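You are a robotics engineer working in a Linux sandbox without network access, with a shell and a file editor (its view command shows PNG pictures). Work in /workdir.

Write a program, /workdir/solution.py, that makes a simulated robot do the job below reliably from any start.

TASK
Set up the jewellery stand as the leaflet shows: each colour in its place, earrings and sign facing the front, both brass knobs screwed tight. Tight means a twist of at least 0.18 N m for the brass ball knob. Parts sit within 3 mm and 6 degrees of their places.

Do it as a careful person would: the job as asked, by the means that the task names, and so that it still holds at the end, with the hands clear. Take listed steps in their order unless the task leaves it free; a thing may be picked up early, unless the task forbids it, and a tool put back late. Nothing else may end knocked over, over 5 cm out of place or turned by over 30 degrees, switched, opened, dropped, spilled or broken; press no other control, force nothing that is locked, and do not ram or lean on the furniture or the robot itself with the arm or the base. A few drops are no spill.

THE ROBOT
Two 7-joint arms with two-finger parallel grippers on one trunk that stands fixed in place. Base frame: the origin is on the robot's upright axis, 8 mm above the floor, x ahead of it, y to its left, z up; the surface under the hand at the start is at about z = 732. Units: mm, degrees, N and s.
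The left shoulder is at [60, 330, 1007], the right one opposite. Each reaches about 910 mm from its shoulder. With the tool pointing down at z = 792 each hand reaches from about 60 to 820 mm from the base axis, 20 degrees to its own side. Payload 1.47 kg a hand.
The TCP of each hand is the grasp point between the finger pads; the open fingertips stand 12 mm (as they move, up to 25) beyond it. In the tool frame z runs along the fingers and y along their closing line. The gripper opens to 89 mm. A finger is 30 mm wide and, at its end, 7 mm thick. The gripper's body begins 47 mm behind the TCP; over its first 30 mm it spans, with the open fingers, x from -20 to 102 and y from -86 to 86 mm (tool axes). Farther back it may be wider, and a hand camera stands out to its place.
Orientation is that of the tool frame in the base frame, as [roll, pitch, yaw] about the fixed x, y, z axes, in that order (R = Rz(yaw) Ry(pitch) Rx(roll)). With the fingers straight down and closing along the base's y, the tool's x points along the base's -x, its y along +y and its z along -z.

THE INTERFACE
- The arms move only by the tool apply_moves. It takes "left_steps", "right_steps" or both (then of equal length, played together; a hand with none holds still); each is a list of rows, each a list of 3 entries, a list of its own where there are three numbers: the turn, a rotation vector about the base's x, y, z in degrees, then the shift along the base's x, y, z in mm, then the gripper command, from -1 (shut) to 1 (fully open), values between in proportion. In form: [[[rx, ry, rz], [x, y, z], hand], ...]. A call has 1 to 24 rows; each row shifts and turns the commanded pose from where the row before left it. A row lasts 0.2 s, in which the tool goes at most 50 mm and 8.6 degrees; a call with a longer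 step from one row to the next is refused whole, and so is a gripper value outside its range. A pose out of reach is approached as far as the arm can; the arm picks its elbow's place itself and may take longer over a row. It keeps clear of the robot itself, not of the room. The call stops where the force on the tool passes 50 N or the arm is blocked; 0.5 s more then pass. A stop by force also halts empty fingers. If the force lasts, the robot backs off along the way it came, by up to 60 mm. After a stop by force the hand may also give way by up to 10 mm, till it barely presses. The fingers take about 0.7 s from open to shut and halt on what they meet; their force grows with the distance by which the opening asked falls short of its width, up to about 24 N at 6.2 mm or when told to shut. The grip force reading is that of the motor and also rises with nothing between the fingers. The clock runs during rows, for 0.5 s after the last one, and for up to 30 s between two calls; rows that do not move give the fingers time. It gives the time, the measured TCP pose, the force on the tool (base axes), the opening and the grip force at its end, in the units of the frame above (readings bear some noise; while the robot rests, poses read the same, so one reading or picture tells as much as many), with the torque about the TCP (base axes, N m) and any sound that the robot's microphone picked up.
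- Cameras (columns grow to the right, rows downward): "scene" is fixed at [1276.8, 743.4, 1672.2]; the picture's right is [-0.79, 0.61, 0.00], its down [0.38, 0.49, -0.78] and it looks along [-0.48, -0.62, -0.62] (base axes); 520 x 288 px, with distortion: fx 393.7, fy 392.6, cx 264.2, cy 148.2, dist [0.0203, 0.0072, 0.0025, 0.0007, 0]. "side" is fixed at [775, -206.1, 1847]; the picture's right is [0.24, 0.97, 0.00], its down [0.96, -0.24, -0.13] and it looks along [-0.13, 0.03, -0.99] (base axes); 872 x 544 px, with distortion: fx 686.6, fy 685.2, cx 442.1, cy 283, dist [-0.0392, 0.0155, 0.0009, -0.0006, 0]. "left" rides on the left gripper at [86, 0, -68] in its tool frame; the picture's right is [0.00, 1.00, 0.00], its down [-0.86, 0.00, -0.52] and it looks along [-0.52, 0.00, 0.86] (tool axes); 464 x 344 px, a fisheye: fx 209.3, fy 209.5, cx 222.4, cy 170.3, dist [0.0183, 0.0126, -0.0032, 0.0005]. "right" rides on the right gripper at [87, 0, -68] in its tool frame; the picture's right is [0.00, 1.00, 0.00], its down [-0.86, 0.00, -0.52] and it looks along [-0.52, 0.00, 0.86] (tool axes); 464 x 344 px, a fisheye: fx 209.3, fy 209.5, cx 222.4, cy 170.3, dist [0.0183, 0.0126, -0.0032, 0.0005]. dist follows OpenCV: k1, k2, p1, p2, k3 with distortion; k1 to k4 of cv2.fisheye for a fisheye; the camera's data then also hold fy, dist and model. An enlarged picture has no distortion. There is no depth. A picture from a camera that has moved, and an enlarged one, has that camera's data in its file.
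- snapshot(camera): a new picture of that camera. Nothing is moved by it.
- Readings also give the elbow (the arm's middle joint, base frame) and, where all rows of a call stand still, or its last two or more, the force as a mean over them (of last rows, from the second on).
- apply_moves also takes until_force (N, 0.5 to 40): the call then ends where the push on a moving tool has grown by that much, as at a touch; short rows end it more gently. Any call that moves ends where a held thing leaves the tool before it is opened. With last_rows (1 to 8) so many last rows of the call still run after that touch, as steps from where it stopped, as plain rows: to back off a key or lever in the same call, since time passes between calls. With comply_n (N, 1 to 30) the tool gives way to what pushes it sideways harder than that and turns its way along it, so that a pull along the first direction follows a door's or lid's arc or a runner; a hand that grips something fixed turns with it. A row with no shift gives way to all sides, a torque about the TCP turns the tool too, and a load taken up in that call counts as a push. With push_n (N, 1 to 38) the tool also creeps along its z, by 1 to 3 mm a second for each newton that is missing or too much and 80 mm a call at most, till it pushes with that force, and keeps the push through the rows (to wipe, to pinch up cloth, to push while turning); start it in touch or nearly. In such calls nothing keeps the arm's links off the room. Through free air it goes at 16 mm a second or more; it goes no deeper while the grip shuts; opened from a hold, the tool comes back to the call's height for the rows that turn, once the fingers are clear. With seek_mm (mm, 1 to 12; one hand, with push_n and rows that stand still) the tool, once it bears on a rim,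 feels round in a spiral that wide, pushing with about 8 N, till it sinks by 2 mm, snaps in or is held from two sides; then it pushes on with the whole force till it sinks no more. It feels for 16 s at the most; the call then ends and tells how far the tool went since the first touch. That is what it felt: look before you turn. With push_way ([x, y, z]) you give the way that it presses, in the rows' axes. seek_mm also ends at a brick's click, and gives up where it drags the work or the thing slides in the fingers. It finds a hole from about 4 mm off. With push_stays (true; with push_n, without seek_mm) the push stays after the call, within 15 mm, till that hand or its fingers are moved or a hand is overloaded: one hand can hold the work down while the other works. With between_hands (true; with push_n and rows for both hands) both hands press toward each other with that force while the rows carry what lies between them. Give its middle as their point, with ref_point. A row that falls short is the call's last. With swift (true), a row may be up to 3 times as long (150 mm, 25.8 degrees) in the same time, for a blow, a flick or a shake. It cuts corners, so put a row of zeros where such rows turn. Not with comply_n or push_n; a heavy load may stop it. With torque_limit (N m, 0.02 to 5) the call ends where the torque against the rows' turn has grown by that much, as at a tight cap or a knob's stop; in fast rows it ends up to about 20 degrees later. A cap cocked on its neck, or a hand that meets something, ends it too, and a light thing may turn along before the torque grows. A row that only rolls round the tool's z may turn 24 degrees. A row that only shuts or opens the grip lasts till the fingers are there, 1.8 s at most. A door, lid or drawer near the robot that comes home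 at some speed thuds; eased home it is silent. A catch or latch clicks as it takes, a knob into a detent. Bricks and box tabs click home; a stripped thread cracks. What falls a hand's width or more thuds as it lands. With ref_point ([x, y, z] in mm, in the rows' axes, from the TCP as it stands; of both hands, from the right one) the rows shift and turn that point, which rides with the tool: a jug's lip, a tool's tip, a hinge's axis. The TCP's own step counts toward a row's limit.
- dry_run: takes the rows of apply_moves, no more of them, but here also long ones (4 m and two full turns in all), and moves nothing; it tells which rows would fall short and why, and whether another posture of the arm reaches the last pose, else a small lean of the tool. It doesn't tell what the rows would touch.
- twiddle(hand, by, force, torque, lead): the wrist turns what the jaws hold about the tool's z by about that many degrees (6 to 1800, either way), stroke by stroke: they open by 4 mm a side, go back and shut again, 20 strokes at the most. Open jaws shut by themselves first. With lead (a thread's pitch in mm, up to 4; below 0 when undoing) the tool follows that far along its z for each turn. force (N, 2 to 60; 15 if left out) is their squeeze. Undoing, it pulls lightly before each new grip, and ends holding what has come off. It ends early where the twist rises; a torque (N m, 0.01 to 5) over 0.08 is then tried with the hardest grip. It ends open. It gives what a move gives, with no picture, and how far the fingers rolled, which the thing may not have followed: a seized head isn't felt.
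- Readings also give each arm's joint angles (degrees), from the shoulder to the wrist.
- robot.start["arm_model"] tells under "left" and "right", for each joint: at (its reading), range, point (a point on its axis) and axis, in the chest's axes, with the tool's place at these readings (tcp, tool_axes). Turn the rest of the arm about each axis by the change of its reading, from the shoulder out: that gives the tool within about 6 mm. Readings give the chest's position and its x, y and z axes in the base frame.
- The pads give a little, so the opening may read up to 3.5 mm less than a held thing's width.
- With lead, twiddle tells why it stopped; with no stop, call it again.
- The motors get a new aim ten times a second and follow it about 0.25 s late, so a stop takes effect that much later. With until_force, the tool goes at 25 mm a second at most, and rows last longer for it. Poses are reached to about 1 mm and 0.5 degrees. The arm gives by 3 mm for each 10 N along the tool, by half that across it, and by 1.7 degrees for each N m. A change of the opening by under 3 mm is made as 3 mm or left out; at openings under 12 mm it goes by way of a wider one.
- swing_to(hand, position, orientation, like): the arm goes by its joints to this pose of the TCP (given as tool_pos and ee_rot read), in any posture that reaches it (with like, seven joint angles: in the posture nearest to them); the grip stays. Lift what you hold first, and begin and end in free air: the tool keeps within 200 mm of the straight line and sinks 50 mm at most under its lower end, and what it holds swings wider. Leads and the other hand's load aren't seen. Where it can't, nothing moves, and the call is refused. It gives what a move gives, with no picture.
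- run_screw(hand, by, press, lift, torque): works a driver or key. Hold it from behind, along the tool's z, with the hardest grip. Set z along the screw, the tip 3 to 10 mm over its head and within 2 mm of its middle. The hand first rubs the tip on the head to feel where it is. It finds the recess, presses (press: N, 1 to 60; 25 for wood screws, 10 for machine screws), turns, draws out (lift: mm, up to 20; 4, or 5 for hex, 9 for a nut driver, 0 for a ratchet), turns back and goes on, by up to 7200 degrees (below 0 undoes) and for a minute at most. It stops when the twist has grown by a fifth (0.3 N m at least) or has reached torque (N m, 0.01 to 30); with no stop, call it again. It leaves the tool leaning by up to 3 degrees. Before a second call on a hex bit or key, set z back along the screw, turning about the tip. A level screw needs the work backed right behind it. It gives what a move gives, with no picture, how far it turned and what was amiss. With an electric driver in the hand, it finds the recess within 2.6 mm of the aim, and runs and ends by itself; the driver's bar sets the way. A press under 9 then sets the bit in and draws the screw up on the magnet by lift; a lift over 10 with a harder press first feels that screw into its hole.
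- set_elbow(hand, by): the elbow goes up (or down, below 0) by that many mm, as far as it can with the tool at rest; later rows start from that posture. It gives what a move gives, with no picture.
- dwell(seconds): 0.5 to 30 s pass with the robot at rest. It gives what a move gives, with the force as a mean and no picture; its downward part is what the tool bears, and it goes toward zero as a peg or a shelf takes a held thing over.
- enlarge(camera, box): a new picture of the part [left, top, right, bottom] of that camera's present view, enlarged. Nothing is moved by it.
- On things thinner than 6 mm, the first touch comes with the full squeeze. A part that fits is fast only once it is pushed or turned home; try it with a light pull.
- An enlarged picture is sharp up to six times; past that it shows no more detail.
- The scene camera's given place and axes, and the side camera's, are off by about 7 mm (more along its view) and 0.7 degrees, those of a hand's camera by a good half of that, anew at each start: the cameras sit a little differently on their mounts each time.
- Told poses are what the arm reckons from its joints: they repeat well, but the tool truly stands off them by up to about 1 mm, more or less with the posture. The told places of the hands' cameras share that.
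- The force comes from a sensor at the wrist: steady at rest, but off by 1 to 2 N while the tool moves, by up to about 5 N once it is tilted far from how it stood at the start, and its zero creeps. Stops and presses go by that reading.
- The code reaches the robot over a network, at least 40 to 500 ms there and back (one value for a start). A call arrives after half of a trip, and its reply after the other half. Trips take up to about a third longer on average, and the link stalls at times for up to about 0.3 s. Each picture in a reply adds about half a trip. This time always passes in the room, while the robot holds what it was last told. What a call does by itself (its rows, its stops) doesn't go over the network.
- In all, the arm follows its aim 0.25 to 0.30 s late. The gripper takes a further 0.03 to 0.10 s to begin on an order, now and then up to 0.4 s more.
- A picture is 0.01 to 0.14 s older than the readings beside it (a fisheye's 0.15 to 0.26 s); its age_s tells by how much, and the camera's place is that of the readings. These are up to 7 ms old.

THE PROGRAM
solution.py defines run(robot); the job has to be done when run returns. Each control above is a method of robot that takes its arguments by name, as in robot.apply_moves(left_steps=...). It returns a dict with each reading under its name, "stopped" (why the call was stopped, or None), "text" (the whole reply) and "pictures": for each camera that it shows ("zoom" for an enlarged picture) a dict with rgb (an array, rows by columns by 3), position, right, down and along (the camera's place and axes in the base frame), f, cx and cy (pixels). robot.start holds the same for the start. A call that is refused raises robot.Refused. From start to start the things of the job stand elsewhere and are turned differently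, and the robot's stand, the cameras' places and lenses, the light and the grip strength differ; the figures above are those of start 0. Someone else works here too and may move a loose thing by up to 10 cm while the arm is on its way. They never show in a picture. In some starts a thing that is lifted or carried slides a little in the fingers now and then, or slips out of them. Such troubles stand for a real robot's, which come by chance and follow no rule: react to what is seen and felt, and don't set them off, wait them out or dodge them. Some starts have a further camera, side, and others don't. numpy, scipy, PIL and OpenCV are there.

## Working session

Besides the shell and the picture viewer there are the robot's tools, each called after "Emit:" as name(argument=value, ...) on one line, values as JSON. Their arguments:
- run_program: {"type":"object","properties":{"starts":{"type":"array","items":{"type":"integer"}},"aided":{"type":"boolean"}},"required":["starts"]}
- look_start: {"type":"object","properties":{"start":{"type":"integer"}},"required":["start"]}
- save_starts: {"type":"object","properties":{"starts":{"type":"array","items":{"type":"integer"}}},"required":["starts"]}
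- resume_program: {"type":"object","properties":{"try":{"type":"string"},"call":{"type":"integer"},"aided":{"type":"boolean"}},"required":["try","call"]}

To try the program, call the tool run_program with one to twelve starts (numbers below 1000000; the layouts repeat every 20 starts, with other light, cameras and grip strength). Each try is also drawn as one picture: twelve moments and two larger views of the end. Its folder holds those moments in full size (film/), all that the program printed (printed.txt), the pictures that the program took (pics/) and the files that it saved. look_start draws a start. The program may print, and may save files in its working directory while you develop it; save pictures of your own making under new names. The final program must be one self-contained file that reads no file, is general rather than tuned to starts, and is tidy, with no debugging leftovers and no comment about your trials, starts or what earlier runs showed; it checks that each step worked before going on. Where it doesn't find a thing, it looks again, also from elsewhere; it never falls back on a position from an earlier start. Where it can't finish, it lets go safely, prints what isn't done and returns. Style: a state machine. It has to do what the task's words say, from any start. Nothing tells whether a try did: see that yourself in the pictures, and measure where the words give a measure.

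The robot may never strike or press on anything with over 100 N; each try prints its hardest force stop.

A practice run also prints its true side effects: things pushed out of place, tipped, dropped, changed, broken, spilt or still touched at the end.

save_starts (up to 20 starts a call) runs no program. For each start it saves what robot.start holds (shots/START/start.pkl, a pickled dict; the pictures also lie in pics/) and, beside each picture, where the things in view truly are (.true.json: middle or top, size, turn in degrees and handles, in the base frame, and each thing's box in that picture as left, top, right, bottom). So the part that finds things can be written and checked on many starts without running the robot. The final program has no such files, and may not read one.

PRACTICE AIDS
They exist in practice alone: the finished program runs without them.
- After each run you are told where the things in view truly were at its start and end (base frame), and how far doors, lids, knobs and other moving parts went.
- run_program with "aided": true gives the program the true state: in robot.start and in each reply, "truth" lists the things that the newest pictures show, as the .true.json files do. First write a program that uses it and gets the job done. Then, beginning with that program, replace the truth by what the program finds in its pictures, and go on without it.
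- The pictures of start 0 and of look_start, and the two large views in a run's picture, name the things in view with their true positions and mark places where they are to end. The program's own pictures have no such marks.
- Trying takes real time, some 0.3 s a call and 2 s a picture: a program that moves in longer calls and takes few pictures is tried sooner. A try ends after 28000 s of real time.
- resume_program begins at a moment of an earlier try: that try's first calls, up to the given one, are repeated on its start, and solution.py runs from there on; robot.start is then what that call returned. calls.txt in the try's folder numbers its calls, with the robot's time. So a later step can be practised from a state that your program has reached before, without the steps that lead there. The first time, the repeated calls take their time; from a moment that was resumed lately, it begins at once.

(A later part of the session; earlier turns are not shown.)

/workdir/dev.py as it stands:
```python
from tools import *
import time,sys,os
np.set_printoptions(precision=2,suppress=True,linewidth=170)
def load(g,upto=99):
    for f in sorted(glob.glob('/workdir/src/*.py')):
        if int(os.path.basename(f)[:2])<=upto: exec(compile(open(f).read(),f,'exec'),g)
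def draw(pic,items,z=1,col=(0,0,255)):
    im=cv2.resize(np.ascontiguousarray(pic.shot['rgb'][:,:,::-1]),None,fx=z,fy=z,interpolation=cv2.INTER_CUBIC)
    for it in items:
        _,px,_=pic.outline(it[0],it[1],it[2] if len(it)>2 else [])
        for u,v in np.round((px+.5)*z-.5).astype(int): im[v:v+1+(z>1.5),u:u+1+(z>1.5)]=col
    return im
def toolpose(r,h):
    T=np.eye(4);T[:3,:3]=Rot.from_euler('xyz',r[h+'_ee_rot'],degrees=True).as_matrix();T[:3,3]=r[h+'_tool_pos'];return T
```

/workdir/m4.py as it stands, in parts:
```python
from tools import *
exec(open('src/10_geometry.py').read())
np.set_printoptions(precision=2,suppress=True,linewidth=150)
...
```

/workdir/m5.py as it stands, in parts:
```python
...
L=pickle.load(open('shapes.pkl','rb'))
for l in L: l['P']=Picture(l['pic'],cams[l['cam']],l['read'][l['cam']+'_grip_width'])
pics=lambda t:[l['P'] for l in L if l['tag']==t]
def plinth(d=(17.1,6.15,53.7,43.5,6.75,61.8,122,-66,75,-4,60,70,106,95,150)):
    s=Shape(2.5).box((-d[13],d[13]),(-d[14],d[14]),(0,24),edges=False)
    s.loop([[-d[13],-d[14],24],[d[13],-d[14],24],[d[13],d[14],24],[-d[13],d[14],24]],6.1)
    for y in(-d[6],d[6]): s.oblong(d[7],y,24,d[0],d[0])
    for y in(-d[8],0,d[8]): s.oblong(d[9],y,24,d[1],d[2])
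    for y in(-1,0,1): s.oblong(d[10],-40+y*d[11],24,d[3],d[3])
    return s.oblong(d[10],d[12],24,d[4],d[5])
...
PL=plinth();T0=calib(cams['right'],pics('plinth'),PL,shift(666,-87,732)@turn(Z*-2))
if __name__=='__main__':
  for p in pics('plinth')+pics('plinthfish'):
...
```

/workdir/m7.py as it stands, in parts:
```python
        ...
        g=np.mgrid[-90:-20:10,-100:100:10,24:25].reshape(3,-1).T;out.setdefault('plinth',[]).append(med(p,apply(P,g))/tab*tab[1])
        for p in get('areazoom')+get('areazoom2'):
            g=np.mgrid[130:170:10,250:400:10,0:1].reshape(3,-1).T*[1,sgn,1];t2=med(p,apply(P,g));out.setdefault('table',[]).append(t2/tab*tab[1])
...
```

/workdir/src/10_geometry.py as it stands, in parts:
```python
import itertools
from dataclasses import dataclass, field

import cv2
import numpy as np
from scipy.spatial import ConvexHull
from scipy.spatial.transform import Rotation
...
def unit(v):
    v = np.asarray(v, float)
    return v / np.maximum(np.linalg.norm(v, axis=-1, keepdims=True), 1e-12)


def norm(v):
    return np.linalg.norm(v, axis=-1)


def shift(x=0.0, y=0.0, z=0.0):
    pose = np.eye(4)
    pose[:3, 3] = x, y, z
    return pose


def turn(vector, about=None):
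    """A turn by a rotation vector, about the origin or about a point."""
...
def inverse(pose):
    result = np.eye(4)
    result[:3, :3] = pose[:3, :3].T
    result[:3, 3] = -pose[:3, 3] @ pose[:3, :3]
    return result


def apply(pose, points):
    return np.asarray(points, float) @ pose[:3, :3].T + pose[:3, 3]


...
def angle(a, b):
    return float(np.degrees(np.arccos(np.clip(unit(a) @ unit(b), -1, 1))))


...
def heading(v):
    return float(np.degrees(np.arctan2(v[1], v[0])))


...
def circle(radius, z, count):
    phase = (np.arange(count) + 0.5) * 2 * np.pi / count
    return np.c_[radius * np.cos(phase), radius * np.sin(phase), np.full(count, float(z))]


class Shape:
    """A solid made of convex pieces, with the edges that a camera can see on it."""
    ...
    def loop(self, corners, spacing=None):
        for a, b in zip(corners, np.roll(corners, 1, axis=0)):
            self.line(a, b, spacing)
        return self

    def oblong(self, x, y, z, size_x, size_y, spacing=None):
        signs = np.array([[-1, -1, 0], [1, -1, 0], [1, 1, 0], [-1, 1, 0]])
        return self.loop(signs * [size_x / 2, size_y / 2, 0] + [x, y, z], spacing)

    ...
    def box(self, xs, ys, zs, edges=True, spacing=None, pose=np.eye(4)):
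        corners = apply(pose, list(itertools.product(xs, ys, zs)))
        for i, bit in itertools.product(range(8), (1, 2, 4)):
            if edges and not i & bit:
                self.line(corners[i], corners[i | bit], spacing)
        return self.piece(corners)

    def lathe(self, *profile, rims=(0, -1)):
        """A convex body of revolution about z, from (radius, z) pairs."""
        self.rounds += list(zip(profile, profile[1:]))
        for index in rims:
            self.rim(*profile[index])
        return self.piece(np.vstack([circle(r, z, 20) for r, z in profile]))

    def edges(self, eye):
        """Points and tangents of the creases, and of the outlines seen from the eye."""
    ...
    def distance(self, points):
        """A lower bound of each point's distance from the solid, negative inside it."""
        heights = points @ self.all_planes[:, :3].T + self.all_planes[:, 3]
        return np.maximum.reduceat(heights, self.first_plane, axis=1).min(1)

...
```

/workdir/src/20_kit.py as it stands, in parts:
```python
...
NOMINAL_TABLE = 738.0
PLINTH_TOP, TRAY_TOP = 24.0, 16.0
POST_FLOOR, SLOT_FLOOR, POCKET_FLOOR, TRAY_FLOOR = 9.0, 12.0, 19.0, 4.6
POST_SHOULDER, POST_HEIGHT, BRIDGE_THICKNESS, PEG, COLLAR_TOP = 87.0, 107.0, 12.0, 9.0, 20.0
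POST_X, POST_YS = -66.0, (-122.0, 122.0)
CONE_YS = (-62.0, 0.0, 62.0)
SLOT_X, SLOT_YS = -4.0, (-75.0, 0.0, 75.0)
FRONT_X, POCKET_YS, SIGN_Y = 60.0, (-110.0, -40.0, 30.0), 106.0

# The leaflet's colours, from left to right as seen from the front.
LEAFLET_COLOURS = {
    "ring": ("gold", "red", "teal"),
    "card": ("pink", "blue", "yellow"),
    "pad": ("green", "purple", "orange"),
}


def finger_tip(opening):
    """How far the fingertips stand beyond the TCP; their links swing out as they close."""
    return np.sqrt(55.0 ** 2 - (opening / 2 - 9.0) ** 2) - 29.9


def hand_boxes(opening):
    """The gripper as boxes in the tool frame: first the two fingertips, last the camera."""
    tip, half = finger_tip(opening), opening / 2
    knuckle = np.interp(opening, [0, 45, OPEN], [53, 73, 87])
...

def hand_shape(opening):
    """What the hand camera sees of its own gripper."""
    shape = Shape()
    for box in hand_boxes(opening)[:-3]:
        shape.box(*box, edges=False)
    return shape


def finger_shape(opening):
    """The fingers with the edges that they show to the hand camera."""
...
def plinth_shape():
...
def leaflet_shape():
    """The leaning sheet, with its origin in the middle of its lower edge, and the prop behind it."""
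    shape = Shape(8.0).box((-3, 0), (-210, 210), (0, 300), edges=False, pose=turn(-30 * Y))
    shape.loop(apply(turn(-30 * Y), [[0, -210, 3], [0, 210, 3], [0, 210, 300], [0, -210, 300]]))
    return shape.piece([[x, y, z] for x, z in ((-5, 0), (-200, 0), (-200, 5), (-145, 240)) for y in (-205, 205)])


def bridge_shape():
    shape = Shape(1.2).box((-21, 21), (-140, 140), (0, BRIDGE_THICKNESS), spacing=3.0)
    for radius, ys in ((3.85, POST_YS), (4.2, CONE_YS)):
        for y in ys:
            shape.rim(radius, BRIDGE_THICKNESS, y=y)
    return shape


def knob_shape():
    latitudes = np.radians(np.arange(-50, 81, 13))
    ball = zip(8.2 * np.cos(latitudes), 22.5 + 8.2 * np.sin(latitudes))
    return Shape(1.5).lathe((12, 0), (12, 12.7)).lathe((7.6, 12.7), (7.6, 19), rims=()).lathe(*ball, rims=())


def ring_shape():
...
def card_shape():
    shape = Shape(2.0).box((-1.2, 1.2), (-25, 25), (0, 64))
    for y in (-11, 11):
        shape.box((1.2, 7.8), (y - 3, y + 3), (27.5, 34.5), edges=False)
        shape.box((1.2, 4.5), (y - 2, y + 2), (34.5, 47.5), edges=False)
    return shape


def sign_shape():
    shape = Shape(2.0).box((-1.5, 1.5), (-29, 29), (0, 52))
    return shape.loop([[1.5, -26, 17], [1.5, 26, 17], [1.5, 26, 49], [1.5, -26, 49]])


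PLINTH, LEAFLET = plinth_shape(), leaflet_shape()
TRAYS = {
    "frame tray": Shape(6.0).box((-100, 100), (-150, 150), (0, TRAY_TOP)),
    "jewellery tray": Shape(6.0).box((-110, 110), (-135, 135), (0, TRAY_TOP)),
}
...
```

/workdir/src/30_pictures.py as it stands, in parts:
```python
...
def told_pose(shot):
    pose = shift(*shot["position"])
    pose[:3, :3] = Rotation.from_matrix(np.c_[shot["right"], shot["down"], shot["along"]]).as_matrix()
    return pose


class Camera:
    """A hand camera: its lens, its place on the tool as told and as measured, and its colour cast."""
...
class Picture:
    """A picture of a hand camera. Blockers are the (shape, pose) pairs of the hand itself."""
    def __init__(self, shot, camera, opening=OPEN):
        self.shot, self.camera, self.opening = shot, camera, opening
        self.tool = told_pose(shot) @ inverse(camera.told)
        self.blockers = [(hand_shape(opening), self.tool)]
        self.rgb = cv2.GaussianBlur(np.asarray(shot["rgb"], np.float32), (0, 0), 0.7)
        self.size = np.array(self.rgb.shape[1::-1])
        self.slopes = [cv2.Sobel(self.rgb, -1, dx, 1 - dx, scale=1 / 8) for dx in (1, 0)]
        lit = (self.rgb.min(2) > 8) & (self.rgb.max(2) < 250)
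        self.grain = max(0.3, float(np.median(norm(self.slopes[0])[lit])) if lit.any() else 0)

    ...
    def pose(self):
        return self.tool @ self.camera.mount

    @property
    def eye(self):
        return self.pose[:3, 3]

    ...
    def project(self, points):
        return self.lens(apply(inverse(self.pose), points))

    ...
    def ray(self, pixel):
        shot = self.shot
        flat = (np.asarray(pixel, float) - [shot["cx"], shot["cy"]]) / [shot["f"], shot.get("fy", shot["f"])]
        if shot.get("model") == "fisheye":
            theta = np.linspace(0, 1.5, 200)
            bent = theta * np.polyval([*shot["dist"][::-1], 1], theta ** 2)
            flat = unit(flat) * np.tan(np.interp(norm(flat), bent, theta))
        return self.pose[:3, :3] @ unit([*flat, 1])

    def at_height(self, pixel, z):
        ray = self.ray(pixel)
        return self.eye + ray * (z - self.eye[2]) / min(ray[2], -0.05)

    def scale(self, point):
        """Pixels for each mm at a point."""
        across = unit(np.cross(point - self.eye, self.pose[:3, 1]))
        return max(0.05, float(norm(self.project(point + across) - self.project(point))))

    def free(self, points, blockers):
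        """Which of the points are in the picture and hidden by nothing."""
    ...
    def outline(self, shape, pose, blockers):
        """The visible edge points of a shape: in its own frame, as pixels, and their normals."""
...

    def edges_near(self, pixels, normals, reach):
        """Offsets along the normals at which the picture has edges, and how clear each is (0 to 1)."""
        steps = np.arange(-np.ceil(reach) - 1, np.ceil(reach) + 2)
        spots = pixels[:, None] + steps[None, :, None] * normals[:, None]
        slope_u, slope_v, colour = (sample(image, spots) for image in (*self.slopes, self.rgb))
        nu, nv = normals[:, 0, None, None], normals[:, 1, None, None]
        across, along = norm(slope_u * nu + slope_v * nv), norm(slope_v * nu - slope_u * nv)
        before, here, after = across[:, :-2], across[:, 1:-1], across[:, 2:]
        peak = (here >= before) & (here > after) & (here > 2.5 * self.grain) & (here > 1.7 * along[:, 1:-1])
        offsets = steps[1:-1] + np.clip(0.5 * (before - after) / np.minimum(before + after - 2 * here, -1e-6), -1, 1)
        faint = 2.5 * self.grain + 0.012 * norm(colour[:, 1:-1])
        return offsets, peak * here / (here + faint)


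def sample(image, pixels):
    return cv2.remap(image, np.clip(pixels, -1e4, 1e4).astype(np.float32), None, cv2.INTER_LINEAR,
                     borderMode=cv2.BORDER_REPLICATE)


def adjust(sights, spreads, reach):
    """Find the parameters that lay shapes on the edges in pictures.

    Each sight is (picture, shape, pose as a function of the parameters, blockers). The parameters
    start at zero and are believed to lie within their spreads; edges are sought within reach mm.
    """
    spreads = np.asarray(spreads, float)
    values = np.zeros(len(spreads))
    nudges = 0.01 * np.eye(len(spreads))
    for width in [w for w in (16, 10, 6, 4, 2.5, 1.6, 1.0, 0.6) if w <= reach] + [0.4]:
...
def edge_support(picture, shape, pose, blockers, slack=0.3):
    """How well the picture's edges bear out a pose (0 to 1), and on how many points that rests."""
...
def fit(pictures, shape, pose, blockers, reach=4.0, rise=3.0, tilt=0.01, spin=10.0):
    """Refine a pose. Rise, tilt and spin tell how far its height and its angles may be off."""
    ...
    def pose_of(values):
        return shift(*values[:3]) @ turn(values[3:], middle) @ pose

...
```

View /workdir/v/a.png

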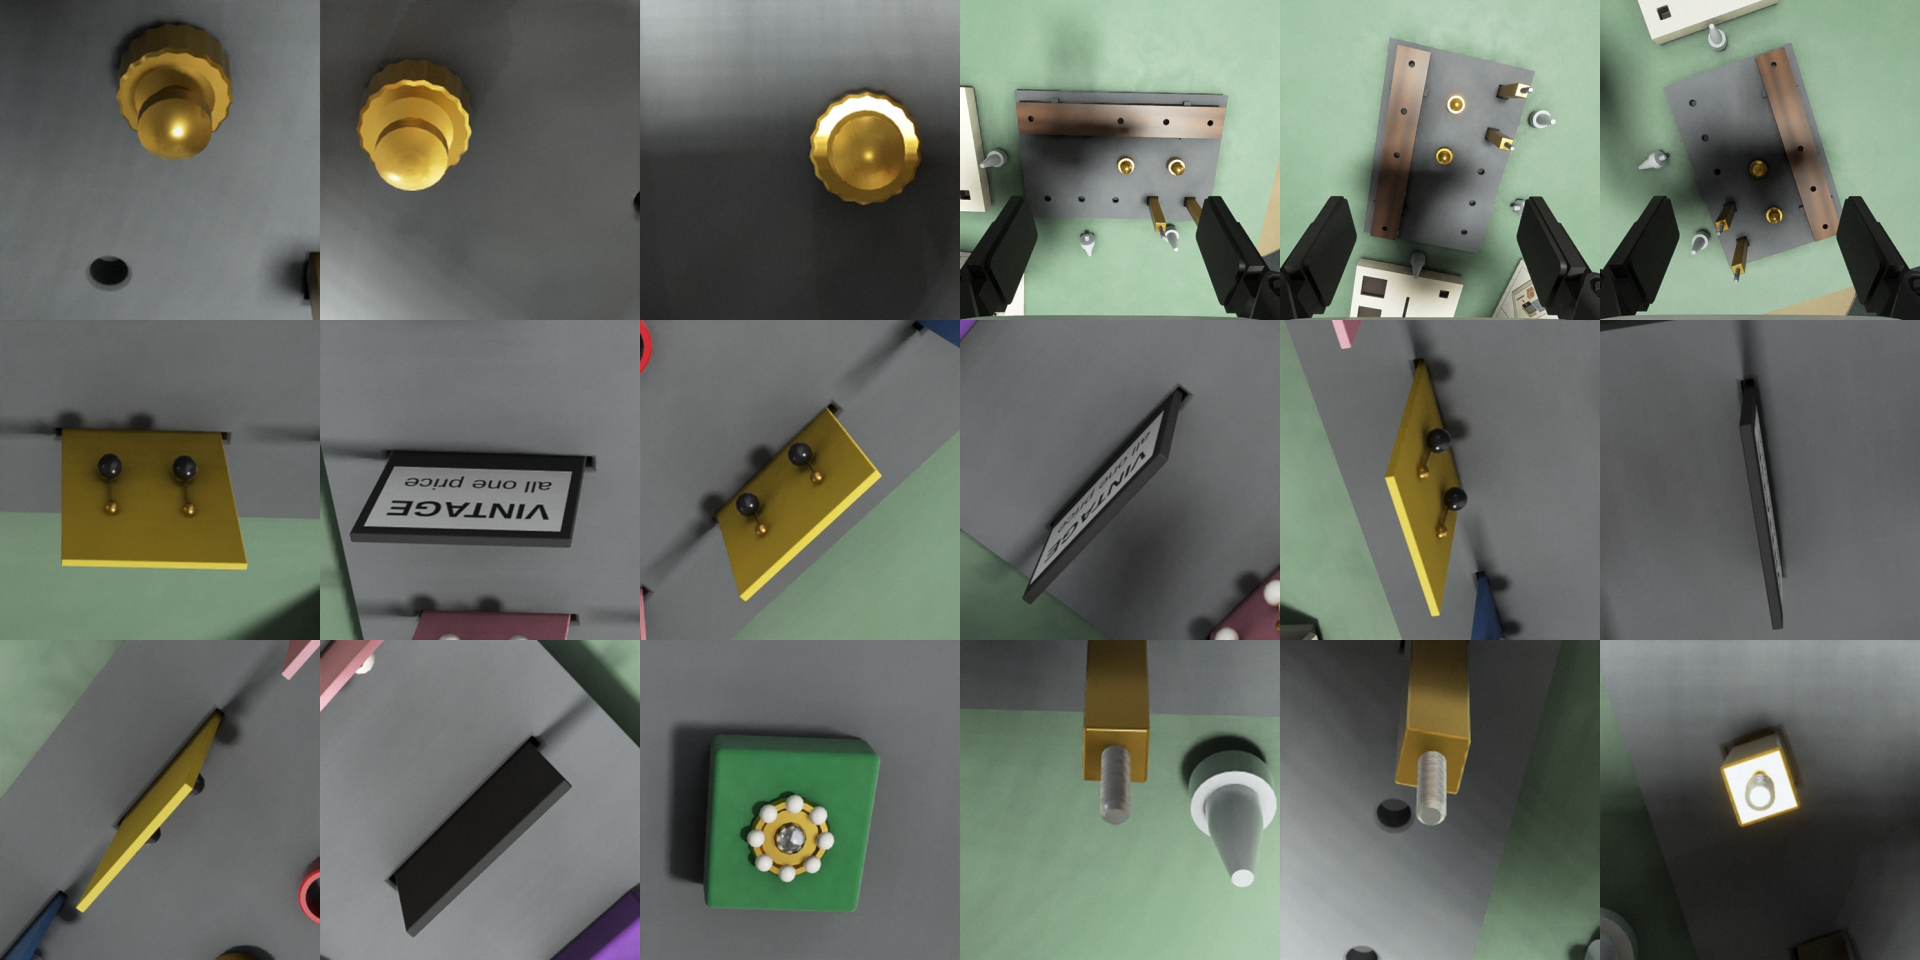

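```bash
cd /workdir && python3 - <<'EOF'
import re
p='src/10_geometry.py';s=open(p).read()
s=s.replace("import itertools\nfrom dataclasses import dataclass, field\n","import copy\nimport functools\nimport itertools\nfrom dataclasses import dataclass, field\n")
s=s.replace("from scipy.spatial import ConvexHull","from numpy.lib.stride_tricks import sliding_window_view\nfrom scipy.spatial import ConvexHull")
open(p,'w').write(s)

p='src/20_kit.py';s=open(p).read()
s=s.replace('''def hand_shape(opening):''','''@functools.lru_cache(maxsize=None)
def hand_shape(opening):''')
s=s.replace('''        shape.box((1.2, 7.8), (y - 3, y + 3), (27.5, 34.5), edges=False)
''','''        shape.box((1.2, 7.8), (y - 2.2, y + 2.2), (28.8, 33.2), edges=False)
        shape.loop(circle(3.3, 4.5, 12)[:, ::-1] + [0, y, 31])
''')
i=s.index("PLINTH, LEAFLET =")
s=s[:i]+'''def frame_tray_shape():
    shape = Shape(2.5).box((-100, 100), (-150, 150), (0, TRAY_TOP), spacing=6.0)
    for y in TRAY_CONE_YS:
        shape.rim(4.6, TRAY_TOP, POST_X, y)
    for y in TRAY_POST_YS:
        shape.oblong(POST_X, y, TRAY_TOP, 16.5, 16.5)
    return shape


SHAPES = {
    "plinth": plinth_shape(),
    "leaflet": leaflet_shape(),
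    "frame tray": frame_tray_shape(),
    "jewellery tray": Shape(6.0).box((-110, 110), (-135, 135), (0, TRAY_TOP)),
    "post": Shape(1.2).box((-7, 7), (-7, 7), (0, POST_SHOULDER), spacing=2.5).lathe((3, POST_SHOULDER), (3, 106.4)),
    "bridge": bridge_shape(),
    "knob": knob_shape(),
    "cone": Shape(1.5).lathe((12.5, PEG), (12.5, COLLAR_TOP)).lathe((8.25, COLLAR_TOP), (3, 53))
                      .lathe((3.8, 0.5), (3.8, PEG)),
    "ring": ring_shape(),
    "card": card_shape(),
    "pad": Shape(2.5).box((-19.8, 19.8), (-19.8, 19.8), (0, 15.9)).lathe((10, 15.9), (9, 22.5), rims=()),
    "sign": sign_shape(),
}
BOARDS = ("plinth", "frame tray", "jewellery tray")

# The turn about its own z after which a part looks the same; 0 for round parts.
SYMMETRY = {"post": 90, "bridge": 180, "knob": 0, "cone": 0, "ring": 0, "card": 360, "pad": 90, "sign": 360}

# The ways in which a loose part rests: its tilt about its own y, and the turn after which that looks the same.
RESTS = {
    "post": ((0, 90), (90, 360)),
    "bridge": ((0, 180), (90, 180)),
    "knob": ((0, 0), (90, 360), (112, 360)),
    "cone": ((0, 0), (106, 360)),
    "ring": ((0, 0), (90, 180)),
    "card": ((-90, 360), (101, 360), (78, 360)),
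    "pad": ((0, 90), (90, 360), (180, 90)),
    "sign": ((-90, 360), (90, 360)),
}

# Where the plinth and the trays hold parts: the board, and the place in its frame.
BRIDGE_TOP = POST_FLOOR + POST_SHOULDER + BRIDGE_THICKNESS
PLACES = {
    "post": [(POST_X, y, POST_FLOOR) for y in POST_YS],
    "bridge": [(POST_X, 0, POST_FLOOR + POST_SHOULDER)],
    "knob": [(POST_X, y, BRIDGE_TOP) for y in POST_YS],
    "cone": [(POST_X, y, BRIDGE_TOP - PEG) for y in CONE_YS],
    "ring": [(POST_X, y, BRIDGE_TOP - PEG + COLLAR_TOP) for y in CONE_YS],
    "card": [(SLOT_X, y, SLOT_FLOOR) for y in SLOT_YS],
    "pad": [(FRONT_X, y, POCKET_FLOOR) for y in POCKET_YS],
    "sign": [(FRONT_X, SIGN_Y, SLOT_FLOOR)],
}
TRAY_SEATS = {
    "post": [(POST_X, y, TRAY_FLOOR) for y in TRAY_POST_YS],
    "bridge": [(62, 0, 24)],
    "cone": [(POST_X, y, TRAY_TOP - PEG) for y in TRAY_CONE_YS + TRAY_POST_YS],
    "card": [(-74, y, TRAY_FLOOR) for y in (-88, 0, 88)],
    "sign": [(-13, 87, TRAY_FLOOR)],
}


def tray_of(kind):
    return "frame tray" if kind in ("post", "bridge", "knob", "cone") else "jewellery tray"
'''
s=s.replace("FRONT_X, POCKET_YS, SIGN_Y = 60.0, (-110.0, -40.0, 30.0), 106.0\n","FRONT_X, POCKET_YS, SIGN_Y = 60.0, (-110.0, -40.0, 30.0), 106.0\nTRAY_POST_YS, TRAY_CONE_YS = (-116.0, -56.0), (5.0, 60.0, 115.0)\n")
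s=s.replace('''    "pad": ("green", "purple", "orange"),
}
''','''    "pad": ("green", "purple", "orange"),
}

# Hue, its tolerance, and the range of saturation, in light that makes the trays neutral.
COLOURS = {
    "gold": (44, 14, 0.22, 1.1), "walnut": (23, 10, 0.22, 0.62), "orange": (25, 10, 0.55, 1.1),
    "yellow": (48, 12, 0.4, 1.1), "green": (132, 16, 0.3, 1.1), "teal": (176, 18, 0.1, 1.1),
    "blue": (213, 16, 0.16, 1.1), "purple": (274, 20, 0.22, 1.1), "pink": (355, 20, 0.11, 0.5),
    "red": (359, 10, 0.33, 1.1), "grey": (0, 999, -1, 0.1), "black": (0, 999, -1, 0.3),
    "cream": (0, 999, -1, 0.16),
}
''')
open(p,'w').write(s)

p='src/30_pictures.py';s=open(p).read()
s=s.replace('''        self.shot, self.camera, self.opening = shot, camera, opening
        self.tool = told_pose(shot) @ inverse(camera.told)
        self.blockers = [(hand_shape(opening), self.tool)]
        self.rgb =''','''        self.camera, self.opening, self.aim = camera, opening, np.eye(4)
        self.tool = told_pose(shot) @ inverse(camera.told)
        self.blockers = [(hand_shape(round(opening)), self.tool)]
        self.develop(shot)

    def develop(self, shot):
        self.shot, self.tints = shot, {}
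        self.rgb =''')
s=s.replace("        return self.tool @ self.camera.mount\n","        return self.tool @ self.camera.mount @ self.aim\n")
s=s.replace('''    def edges_near(self, pixels, normals, reach):''','''    def silhouette(self, shape, pose, border):
        """A mask of the pixels that a shape covers, and the pixel at the mask's upper left corner."""
        pieces = [self.project(apply(pose, corners)) for corners in shape.corners]
        corner = np.floor(np.clip(np.vstack(pieces).min(0), -self.size, self.size)).astype(int) - border
        size = np.clip(np.vstack(pieces).max(0), corner, 2 * self.size).astype(int) + border + 2 - corner
        mask = np.zeros(size[::-1], np.uint8)
        for pixels in pieces:
            cv2.fillConvexPoly(mask, cv2.convexHull(np.int32(8 * np.clip(pixels - corner, -1e4, 1e4))), 1, shift=3)
        return mask, corner

    def tint(self, colour):
        """How well each pixel matches a colour (0 to 1)."""
        if colour not in self.tints:
            hue, saturation, value = cv2.split(cv2.cvtColor(self.rgb * self.camera.gains, cv2.COLOR_RGB2HSV))
            saturation = saturation * np.clip((254 - self.rgb.min(2)) / 20, 0, 1)
            wanted, tolerance, least, most = COLOURS[colour]
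            match = np.clip(2.5 - 2 * np.abs((hue - wanted + 180) % 360 - 180) / tolerance, 0, 1)
            match *= np.clip(0.5 + np.minimum(saturation - least, most - saturation) / 0.07, 0, 1)
            if colour == "black":
                match *= np.clip(2.5 - 4 * value / np.median(value), 0, 1)
            self.tints[colour] = match.astype(np.float32)
        return self.tints[colour]

    def from_above(self, middle, half, cell):
        """The picture redrawn on the level plane round a point, with pixels of cell mm."""
        result, count = copy.copy(self), int(half / cell)
        looking_down = shift(*self.eye) @ turn(180 * X)
        result.aim = inverse(self.pose) @ looking_down
        x, y, height = apply(inverse(looking_down), middle) / cell
        rows, columns = cell * np.mgrid[-count:count + 1, -count:count + 1]
        points = middle + np.dstack([columns, -rows, 0 * rows])
        smooth = cv2.GaussianBlur(np.float32(self.shot["rgb"]), (0, 0), max(0.1, 0.35 * cell * self.scale(middle)))
        result.develop({"rgb": sample(smooth, self.project(points)), "f": height, "cx": count - x, "cy": count - y})
        coarse = points[::4, ::4]
        seen = np.float32(self.free(coarse.reshape(-1, 3), [])).reshape(coarse.shape[:2])
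        return result, cv2.erode(cv2.resize(seen, tuple(result.size)), np.ones((5, 5)))

    def edges_near(self, pixels, normals, reach):''')
s+='''

def likeness(picture, shape, colour, pose, blockers):
    """How well a picture shows a thing at a pose (0 to 1), and how much the picture can tell about it."""
    support, count = edge_support(picture, shape, pose, blockers, 0.4)
    mask, corner = picture.silhouette(shape, pose, 1)
    pixels = np.argwhere(mask)[::max(1, int(mask.sum()) // 150), ::-1] + corner
    if count < 8 or not len(pixels):
        return 0.0, 0.0
    back, middle = inverse(pose), apply(pose, shape.middle)
    depths = norm(middle - picture.eye) + np.linspace(-1, 1, 15) * shape.radius
    along = picture.eye + picture.ray(pixels)[:, None] * depths[:, None]
    inside = np.maximum(shape.distance(apply(back, along).reshape(-1, 3)), 0).reshape(len(pixels), -1)
    seen = picture.free(along[np.arange(len(pixels)), inside.argmin(1)] + 1.5 * Z, blockers)
    if not seen.any():
        return 0.0, 0.0
    fill = picture.tint(colour)[tuple(pixels[seen, ::-1].T)].mean()
    return support * min(1.0, 0.25 + 1.5 * fill), seen.mean() * min(3.0, picture.scale(middle))


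class Finder:
    """Slides the outlines of shapes over a picture that has been redrawn from above."""

    BINS = 12

    def __init__(self, picture, middle, half, cell, blockers=()):
        self.view, seen = picture.from_above(middle, half, cell)
        self.cell, self.pad = cell, int(self.view.size[0])
        self.seen = np.pad(seen, self.pad)
        for shape, pose in blockers:
            mask, (left, top) = self.view.silhouette(shape, pose, 0)
            window = self.seen[top + self.pad:, left + self.pad:][:len(mask), :mask.shape[1]]
            window *= 1 - mask[:len(window), :window.shape[1]]
        (slope_u, slope_v), layers = self.view.slopes, []
        faint = 2.5 * self.view.grain + 0.02 * norm(self.view.rgb)
        for phase in np.arange(self.BINS) * np.pi / self.BINS:
            cosine, sine = np.float32([np.cos(phase), np.sin(phase)])
            across, along = norm(slope_u * cosine + slope_v * sine), norm(slope_v * cosine - slope_u * sine)
            clear = cv2.GaussianBlur((across > 2.8 * along) * across ** 2 / (across ** 2 + faint ** 2), (0, 0), 0.6)
            layers.append(np.pad(clear, self.pad) * self.seen)
        self.edges = np.float32(layers)
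        self.edges -= cv2.blur(self.edges.mean(0), (15, 15))
        self.tints = {}

    def tint(self, colour):
        if colour not in self.tints:
            self.tints[colour] = np.pad(self.view.tint(colour), self.pad) * self.seen
        return self.tints[colour]

    def spots(self, colour, apart, most):
        """The pixels round which there is most of a colour together with edges."""
        weight = cv2.GaussianBlur(self.tint(colour) * self.edges.max(0), (0, 0), 0.4 * apart / self.cell)
        weight, found = weight[self.pad:-self.pad, self.pad:-self.pad].copy(), []
        while len(found) < most and weight.max() > 0.02:
            found.append(np.unravel_index(weight.argmax(), weight.shape)[::-1])
            cv2.circle(weight, found[-1], int(apart / self.cell), 0, -1)
        return found

    def slide(self, shape, colour, pose, reach, blockers=None):
        """The best match within reach mm of a pose, and the line of sight on which the shape's middle then lies."""
        _, pixels, normals = self.view.outline(shape, pose, blockers)
        span, rim = int(reach / self.cell), max(2, int(4 / self.cell))
        mask, corner = self.view.silhouette(shape, pose, rim)
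        left, top = corner + self.pad - span
        patch = self.tint(colour)[max(top, 0):top + len(mask) + 2 * span, max(left, 0):left + mask.shape[1] + 2 * span]
        if len(pixels) < 8 or patch.shape != (len(mask) + 2 * span, mask.shape[1] + 2 * span):
            return 0.0, -Z
        bins = np.round(np.arctan2(normals[:, 1], normals[:, 0]) * self.BINS / np.pi).astype(int) % self.BINS
        scores = np.zeros((2 * span + 1,) * 2, np.float32)
        for layer, (u, v) in zip(bins, np.round(pixels).astype(int) + self.pad):
            scores += self.edges[layer, v - span:v + span + 1, u - span:u + span + 1]
        around = cv2.dilate(mask, np.ones((2 * rim + 1,) * 2)) - mask
        kernel = np.float32(mask / max(1, mask.sum()) - 0.5 * around / max(1, around.sum()))
        scores = scores / len(pixels) + 0.5 * cv2.matchTemplate(patch, kernel, cv2.TM_CCORR)
        moved = np.array(np.unravel_index(scores.argmax(), scores.shape)[::-1]) - span
        return float(scores.max()), self.view.ray(self.view.project(apply(pose, shape.middle)) + moved)
'''
s=s.replace('''            flat = unit(flat) * np.tan(np.interp(norm(flat), bent, theta))
        return self.pose[:3, :3] @ unit([*flat, 1])''','''            flat = unit(flat) * np.tan(np.interp(norm(flat), bent, theta))[..., None]
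        return unit(np.insert(flat, 2, 1, axis=-1)) @ self.pose[:3, :3].T''')
s=s.replace('''    def at_height(self, pixel, z):
        ray = self.ray(pixel)
''','''    def at_height(self, ray, z):
''')
open(p,'w').write(s)
EOF
sed -i '/sliding_window_view/d' src/10_geometry.py
cat > src/35_scene.py <<'EOF'
# ---------------------------------------------------------------------------
# The scene: where things are, and how they are found in pictures
# ---------------------------------------------------------------------------

SURE, LIKELY = 0.6, 0.45


@dataclass(eq=False)
class Thing:
    kind: str
    colour: str
    pose: np.ndarray = None

    @property
    def shape(self):
        return SHAPES[self.kind]

    @property
    def middle(self):
        return apply(self.pose, self.shape.middle)

    def __str__(self):
        return f"{self.colour} {self.kind}"


def centred(shape, orientation, point):
    """The pose with that orientation that has the shape's middle at the point."""
    return shift(*(point - apply(orientation, shape.middle))) @ orientation


class Scene:
    def __init__(self):
        self.table = NOMINAL_TABLE
        self.fixed = {kind: Thing(kind, "grey" if "tray" in kind else "cream") for kind in (*BOARDS, "leaflet")}
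        self.plinth, self.leaflet = self.fixed["plinth"], self.fixed["leaflet"]
        kinds = {"post": ["gold"] * 2, "bridge": ["walnut"], "knob": ["gold"] * 2, "cone": ["grey"] * 3,
                 **LEAFLET_COLOURS, "sign": ["black"]}
        self.parts = [Thing(kind, colour) for kind, colours in kinds.items() for colour in colours]

    def known(self, *but):
        return [t for t in (*self.fixed.values(), *self.parts) if t.pose is not None and t not in but]

    def solids(self, *but):
        return [(thing.shape, thing.pose) for thing in self.known(*but)]

    def seats(self, kind):
        """The poses in which the kind's tray and the stand hold such a part."""
        tray = self.fixed[tray_of(kind)]
        return ([tray.pose @ shift(*place) for place in TRAY_SEATS.get(kind, ())]
                + [self.plinth.pose @ shift(*place) for place in PLACES[kind]])

    def ground(self, points):
        """The height of the table, tray or plinth under each point."""
        heights = np.full(len(points), self.table)
        for board in self.known(self.leaflet, *self.parts):
            size = board.shape.corners[0].max(0)
            over = (np.abs(apply(inverse(board.pose), points)[:, :2]) < size[:2]).all(1)
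            heights[over] = self.table + size[2]
        return heights

    def gap_below(self, shape, pose):
        points = apply(pose, np.vstack([shape.cloud, shape.points]))
        return float((points[:, 2] - self.ground(points)).min())

    def landings(self, shape, orientation, picture, ray):
        """The poses along a line of sight in which a shape rests on the table, a tray or the plinth."""
        height = -apply(centred(shape, orientation, np.zeros(3)), shape.cloud)[:, 2].min()
        for level in self.table + np.array([PLINTH_TOP, TRAY_TOP, 0]):
            point = picture.at_height(ray, level + height)
            if np.isclose(self.ground(point + circle(4, 0, 4)), level).any():
                yield centred(shape, orientation, point)

    def rate(self, thing, pose, pictures):
        """How well the pictures bear out that a thing has this pose (0 to 1)."""
        solids = self.solids(thing)
        scores, weights = np.transpose([likeness(p, thing.shape, thing.colour, pose, solids) for p in pictures])
        return float(scores @ weights / max(weights.sum(), 0.5))

    def overlaps(self, thing, pose):
        points = apply(pose, thing.shape.middle + 0.8 * (thing.shape.points - thing.shape.middle))
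        return any((shape.distance(apply(inverse(place), points)) < 0).mean() > 0.25
                   for shape, place in self.solids(thing, *map(self.fixed.get, BOARDS)))

    def find_fixed(self, thing, pictures, middle, reach, yaws):
        """Look for the plinth, a tray or the leaflet. Returns how well the best pose is borne out, and that pose."""
        shape, guesses = thing.shape, []
        middle = np.array([*middle[:2], self.table + shape.middle[2]])
        for picture in pictures:
            finder = Finder(picture, middle, reach + shape.radius, 4.0)
            slid = [(*finder.slide(shape, thing.colour, centred(shape, turn(yaw * Z), middle), reach), yaw)
                    for yaw in yaws]
            guesses += [centred(shape, turn(yaw * Z), picture.at_height(ray, middle[2]))
                        for _, ray, yaw in sorted(slid, key=lambda entry: -entry[0])[:2]]
        solids, rise = self.solids(thing), 20 if thing is self.plinth else 2
        poses = [fit(pictures, shape, guess, solids, 16, rise) for guess in guesses]
        scores = [max(s * min(1, n / 80) for s, n in (edge_support(p, shape, pose, solids, 3) for p in pictures))
                  for pose in poses]
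        return max(scores), poses[np.argmax(scores)]

    def find_leaflet(self, pictures):
        """Look for the leaflet, which faces the plinth's back."""
        shape = self.leaflet.shape

        def support(pose, slack):
            scores, counts = np.transpose([edge_support(picture, shape, pose, [], slack) for picture in pictures])
            return float(scores @ counts / max(counts.sum(), 60))

        guesses = [self.plinth.pose @ shift(x, y) @ turn(yaw * Z) for x in range(-230, -110, 20)
                   for y in range(-120, 121, 30) for yaw in (-8, 0, 8)]
        guesses.sort(key=lambda pose: -support(pose, 8))
        poses = [fit(pictures, shape, guess, [], 16, 0.1) for guess in guesses[:8]]
        return max(((support(pose, 2), pose) for pose in poses), key=lambda entry: entry[0])

    def guesses(self, thing, picture, middle, reach, tilts, most):
        """Rough poses, best first, in which a picture may show a loose part within reach mm of a point."""
        shape, found = thing.shape, []
        blockers = self.solids(thing, *map(self.fixed.get, BOARDS))
        middle = np.array([*middle[:2], self.table + TRAY_TOP])
        cell = 2.5 if thing.kind == "bridge" else 1.0
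        finder = Finder(picture, middle, reach + shape.radius, cell, blockers)
        step = np.clip(np.degrees(4 * cell / shape.radius), 4, 20)
        orientations = [turn(yaw * Z) @ turn(tilt * Y) for tilt, period in tilts
                        for yaw in np.linspace(0, period, max(1, round(period / step)), endpoint=False)]
        for pixel in finder.spots(thing.colour, max(20.0, 0.8 * shape.radius), most):
            point = finder.view.at_height(finder.view.ray(pixel), middle[2] + 5)
            slid = [(*finder.slide(shape, thing.colour, centred(shape, o, point), max(18.0, 0.8 * shape.radius)), o)
                    for o in orientations]
            slid.sort(key=lambda entry: -entry[0])
            rivals = [entry for entry in slid if angle(entry[2][:3, 2], slid[0][2][:3, 2]) > 40]
            found += slid[:1] + [entry for entry in rivals[:1] if entry[0] > 0.8 * slid[0][0]]
        found.sort(key=lambda entry: -entry[0])
        return [(score, pose) for score, ray, orientation in found
                for pose in self.landings(shape, orientation, picture, ray)]

    def find(self, thing, pictures, middle, reach):
        """Look for a part, in a seat or at rest, within reach mm of a point. Returns its rating and pose."""
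        shape, solids, best = thing.shape, self.solids(thing), (0.0, None)

        def best_of(poses):
            rated = [(self.rate(thing, pose, pictures), pose) for pose in poses if not self.overlaps(thing, pose)]
            return max([best] + rated, key=lambda entry: entry[0])

        seats = [seat for seat in self.seats(thing.kind)
                 if norm((seat[:3, 3] - middle)[:2]) < reach and not self.overlaps(thing, seat)]
        best = best_of(fit(pictures, shape, seat, solids, near, 0.5, 1.0, 3.0) for seat in seats for near in (2.5, 6))
        if best[0] > SURE:
            return best
        guesses = [guess for picture in pictures
                   for guess in self.guesses(thing, picture, middle, reach, RESTS[thing.kind], 8 + 30 * (thing.colour in ("grey", "black")))]
        guesses.sort(key=lambda entry: -entry[0])
        return best_of(fit(pictures, shape, pose, solids, 2.5, 1.0, 1.0) for _, pose in guesses[:8])
EOF
cat > t1.py <<'EOF'
from dev import *
load(globals())
def delta(v): return shift(*v[:3])@turn(v[3:6])
def calibrate(scene,cams,pics,fings):
    boards=[scene.fixed[b] for b in BOARDS]
    for reach in (6,1.6):
        def seen(p,pose_of):
            i=6*cams.index(p.camera);eye=p.pose
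            return lambda v: eye@inverse(delta(v[i:i+6]))@inverse(eye)@pose_of(v)
        def board(k): return lambda v: shift(v[13+3*k],v[14+3*k],v[12])@boards[k].pose@turn(v[15+3*k]*Z)
        sights=[(p,b.shape,seen(p,board(k)),scene.solids(b)) for p in pics for k,b in enumerate(boards)]
        sights+=[(p,finger_shape(p.opening),seen(p,lambda v,p=p:p.tool),None) for p in fings]
        v=adjust(sights,[4,4,4,.6,.6,.6]*2+[10]+[10,10,2]*3,reach)
        for i,c in enumerate(cams): c.mount=c.mount@delta(v[6*i:])
        for b,T in zip(boards,[board(k)(v) for k in range(3)]): b.pose=T
        scene.table+=v[12]
def setup(f,verbose=True):
    L=pickle.load(open(f,'rb'));S=L[-1]['start'];T=L[-1]['truth'];t0=time.time()
    pl=[t for t in T if 'plinth' in t['name']][0];P=shift(*pl['centre'])@shift(z=-12)@turn(Z*(pl['yaw']%180-90))
    cams={h:Camera(S['pictures'][h],toolpose(S,h)) for h in('left','right')}
    get=lambda t,h=None:[Picture(l['pic'],cams[l['cam']],l['read'][l['cam']+'_grip_width']) for l in L[:-1] if l['tag']==t and h in(None,l['cam'])]
    sc=Scene();sv=get('survey');fg=get('fing0')+get('fing1');o=''
    for h,c in cams.items():
        ps=[p for p in fg if p.camera is c]
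        v=adjust([(p,finger_shape(p.opening),lambda v,p=p:p.tool@shift(*v),None) for p in ps],[5,5,5],10)
        c.mount=shift(*-v)@c.mount
    s,sc.plinth.pose=sc.find_fixed(sc.plinth,sv,np.array([680,0,0]),320,range(-180,180,4));o+=' %.2f'%s
    sc.table=sc.plinth.pose[2,3];yaw=heading(sc.plinth.pose[:3,0])
    for b,y in(('frame tray',-350),('jewellery tray',350)):
        s,W=sc.find_fixed(sc.fixed[b],sv,apply(sc.plinth.pose,[0,y,0]),130,yaw+np.arange(-32,33,4));o+=' %.2f'%s
        W[2,3]=sc.table;sc.fixed[b].pose=W
    t1=time.time()
    calibrate(sc,list(cams.values()),sv+get('plinth')+get('areazoom')+get('areazoom2'),fg);t2=time.time()
    for p in sv:
        b=min((sc.fixed[b] for b in BOARDS[1:]),key=lambda b:norm(b.middle-p.eye))
        g=np.mgrid[-90:91:10,-120:121:10,16:17].reshape(3,-1).T;m=np.median(sample(p.rgb,p.project(apply(b.pose,g))[None])[0],0)
        p.camera.gains=np.float32(m[1]/m)
    s,sc.leaflet.pose=sc.find_leaflet(sv);o+=' leaf %.2f'%s
    rel=lambda W,B=sc.plinth.pose:np.r_[(inverse(B)@W)[:3,3],heading((inverse(B)@W)[:3,0])].round(1)
    if verbose: print(f[5:7],o,rel(sc.plinth.pose,P),*[rel(sc.fixed[b].pose)[[0,1,3]] for b in(*BOARDS[1:],'leaflet')],np.round([edge_support(p,finger_shape(p.opening),p.tool,None)[0] for p in fg],2),'%.0f %.0f %.0f'%(t1-t0,t2-t1,time.time()-t2),flush=True)
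    return sc,get,T,cams
if __name__=='__main__':
    for f in sorted(glob.glob('data/??.pkl'))[int(sys.argv[1])::2]:
        sc,get,T,cams=setup(f)
        pickle.dump(dict(table=sc.table,poses={k:t.pose for k,t in sc.fixed.items()},cams={h:(c.mount,c.gains) for h,c in cams.items()}),open(f.replace('.pkl','.cal'),'wb'))
EOF
export OMP_NUM_THREADS=1 OPENBLAS_NUM_THREADS=1; (timeout 550 python3 t1.py 0 > o0.txt 2>&1 & timeout 550 python3 t1.py 1 > o1.txt 2>&1; wait); cat o0.txt o1.txt
```

```text
20  0.88 0.72 0.85 leaf 0.81 [ 0.3 -0.4 -0.9  0.1] [  -5.7 -364.     0.3] [-20.1 330.1  -0. ] [-151.9  -64.9   -7.4] [0.97 0.96 0.74 0.88] 2 1 1
26  0.88 0.74 0.69 leaf 0.82 [-1.  -0.1 -0.8  0.3] [ -20.8 -374.7   -1.1] [-19.9 329.6  -0. ] [-185.6  -13.7   -3. ] [0.95 0.97 0.8  0.83] 2 1 0
42  0.97 0.74 0.93 leaf 0.80 [ 0.   0.4 -0.5 -0.5] [  12.6 -392.5  -11.2] [-19.9 329.7  -0.1] [-162.3   30.7    1.3] [0.96 0.95 0.74 0.91] 2 1 1
44  0.95 0.74 0.89 leaf 0.83 [-1.2 -0.2 -0.9 -0.4] [  10.4 -330.2    0.9] [  0.8 333.3   0.1] [-142.7   49.5   -0.2] [0.85 0.98 0.95 0.88] 2 1 0
47  0.86 0.67 0.87 leaf 0.89 [ 0.1 -0.4 -0.3  0.1] [  35.  -336.9    3.9] [-15.  336.    3.8] [-151.8  -85.9    0. ] [0.99 0.92 0.89 0.86] 2 1 1
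49  0.96 0.79 0.87 leaf 0.89 [-0.2  1.2 -1.   0.1] [  34.2 -318.6   -0.6] [ 36.1 356.1  -0.6] [-133.6  -60.4    0.4] [0.9  0.97 0.65 0.95] 2 1 0
51  0.92 0.64 0.74 leaf 0.16 [  0.1   0.3  -0.4 179.6] [ -37.9 -339.8    1.6] [-66.  338.3  -6.8] [-114.3   -2.4   -8. ] [0.9  0.96 0.86 0.87] 2 1 0
53  0.93 0.75 0.75 leaf 0.87 [0.  0.6 0.6 0.2] [ -14.8 -344.6    0. ] [-19.9 329.8  -0. ] [-148.9   51.6    1. ] [0.96 0.86 0.7  0.89] 2 1 0
56  0.88 0.77 0.76 leaf 0.81 [-0.7 -0.4 -0.4 -0.3] [   5.3 -343.1    2.9] [-19.7 329.7  -0.1] [-160.4   93.1    4.3] [0.91 0.96 0.79 0.89] 2 1 0
58  0.93 0.77 0.85 leaf 0.82 [-0.8 -1.   0.1 -0.4] [ -14.8 -344.6    0.1] [-19.8 329.9  -0.1] [-167.9   87.7    6.4] [0.9  0.99 0.78 0.93] 2 1 0
21  0.93 0.78 0.71 leaf 0.85 [-0.2  0.4 -1.1 -0.4] [  -2.3 -327.5   -2.5] [ 11.6 345.8  -2.4] [-146.5   68.7    0.9] [0.95 0.97 0.86 0.88] 2 1 1
35  0.92 0.79 0.93 leaf 0.82 [-0.   0.3 -0.1  0.2] [  29.2 -325.9   -0.5] [-14.6 347.4   2.8] [-151.   -62.7    2.9] [0.97 0.95 0.75 0.94] 2 1 0
43  0.94 0.81 0.89 leaf 0.75 [ 0.  -0.1 -0.3 -0.4] [  29.5 -329.4    0.3] [ 10.6 350.5  -1.5] [-137.   -37.2    2.7] [0.97 0.96 0.86 0.83] 2 2 1
45  0.89 0.78 0.84 leaf 0.87 [-0.1  0.7 -0.6  0.4] [  52.1 -337.8    7.8] [-16.4 341.    3.1] [-129.3   63.7    2.4] [0.95 0.98 0.94 0.91] 2 1 1
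48  0.94 0.80 0.81 leaf 0.86 [-0.3  0.  -0.8 -0.4] [ -14.9 -345.     0. ] [-19.8 329.9  -0. ] [-175.2   51.4    4.1] [0.9  0.97 0.88 0.91] 2 1 1
50  0.94 0.79 0.88 leaf 0.81 [ 0.2 -0.6 -0.5 -0.1] [ -14.9 -345.     0. ] [-20. 330.  -0.] [-154.5   16.8   -0.2] [0.95 0.95 0.78 0.89] 2 1 0
52  0.96 0.77 0.89 leaf 0.87 [-0.4  0.3 -0.9  0.5] [  17.8 -322.2    4.3] [-27.9 342.1   2.8] [-169.9   69.5   -3.5] [0.96 0.98 0.98 0.91] 2 1 1
54  0.95 0.82 0.70 leaf 0.85 [ 0.1 -0.9  0.1 -0.2] [  47.1 -336.6    3. ] [ 52.4 324.9  -3.3] [-123.7   62.8   -2.6] [0.9  0.97 0.81 0.88] 2 1 0
57  0.93 0.79 0.90 leaf 0.81 [ 0.2  0.6 -0.1 -0.4] [  16.  -331.1    3.5] [-19.9 330.   -0.1] [-149.6  -33.6    3.6] [0.97 0.93 0.87 0.88] 2 1 1
59  0.94 0.88 0.87 leaf 0.87 [-0.6  0.3 -0.7  0.1] [  58.2 -344.2    5.2] [ 15.1 333.    0.1] [-126.2   27.1    0.5] [0.89 0.98 0.88 0.93] 2 1 1
```

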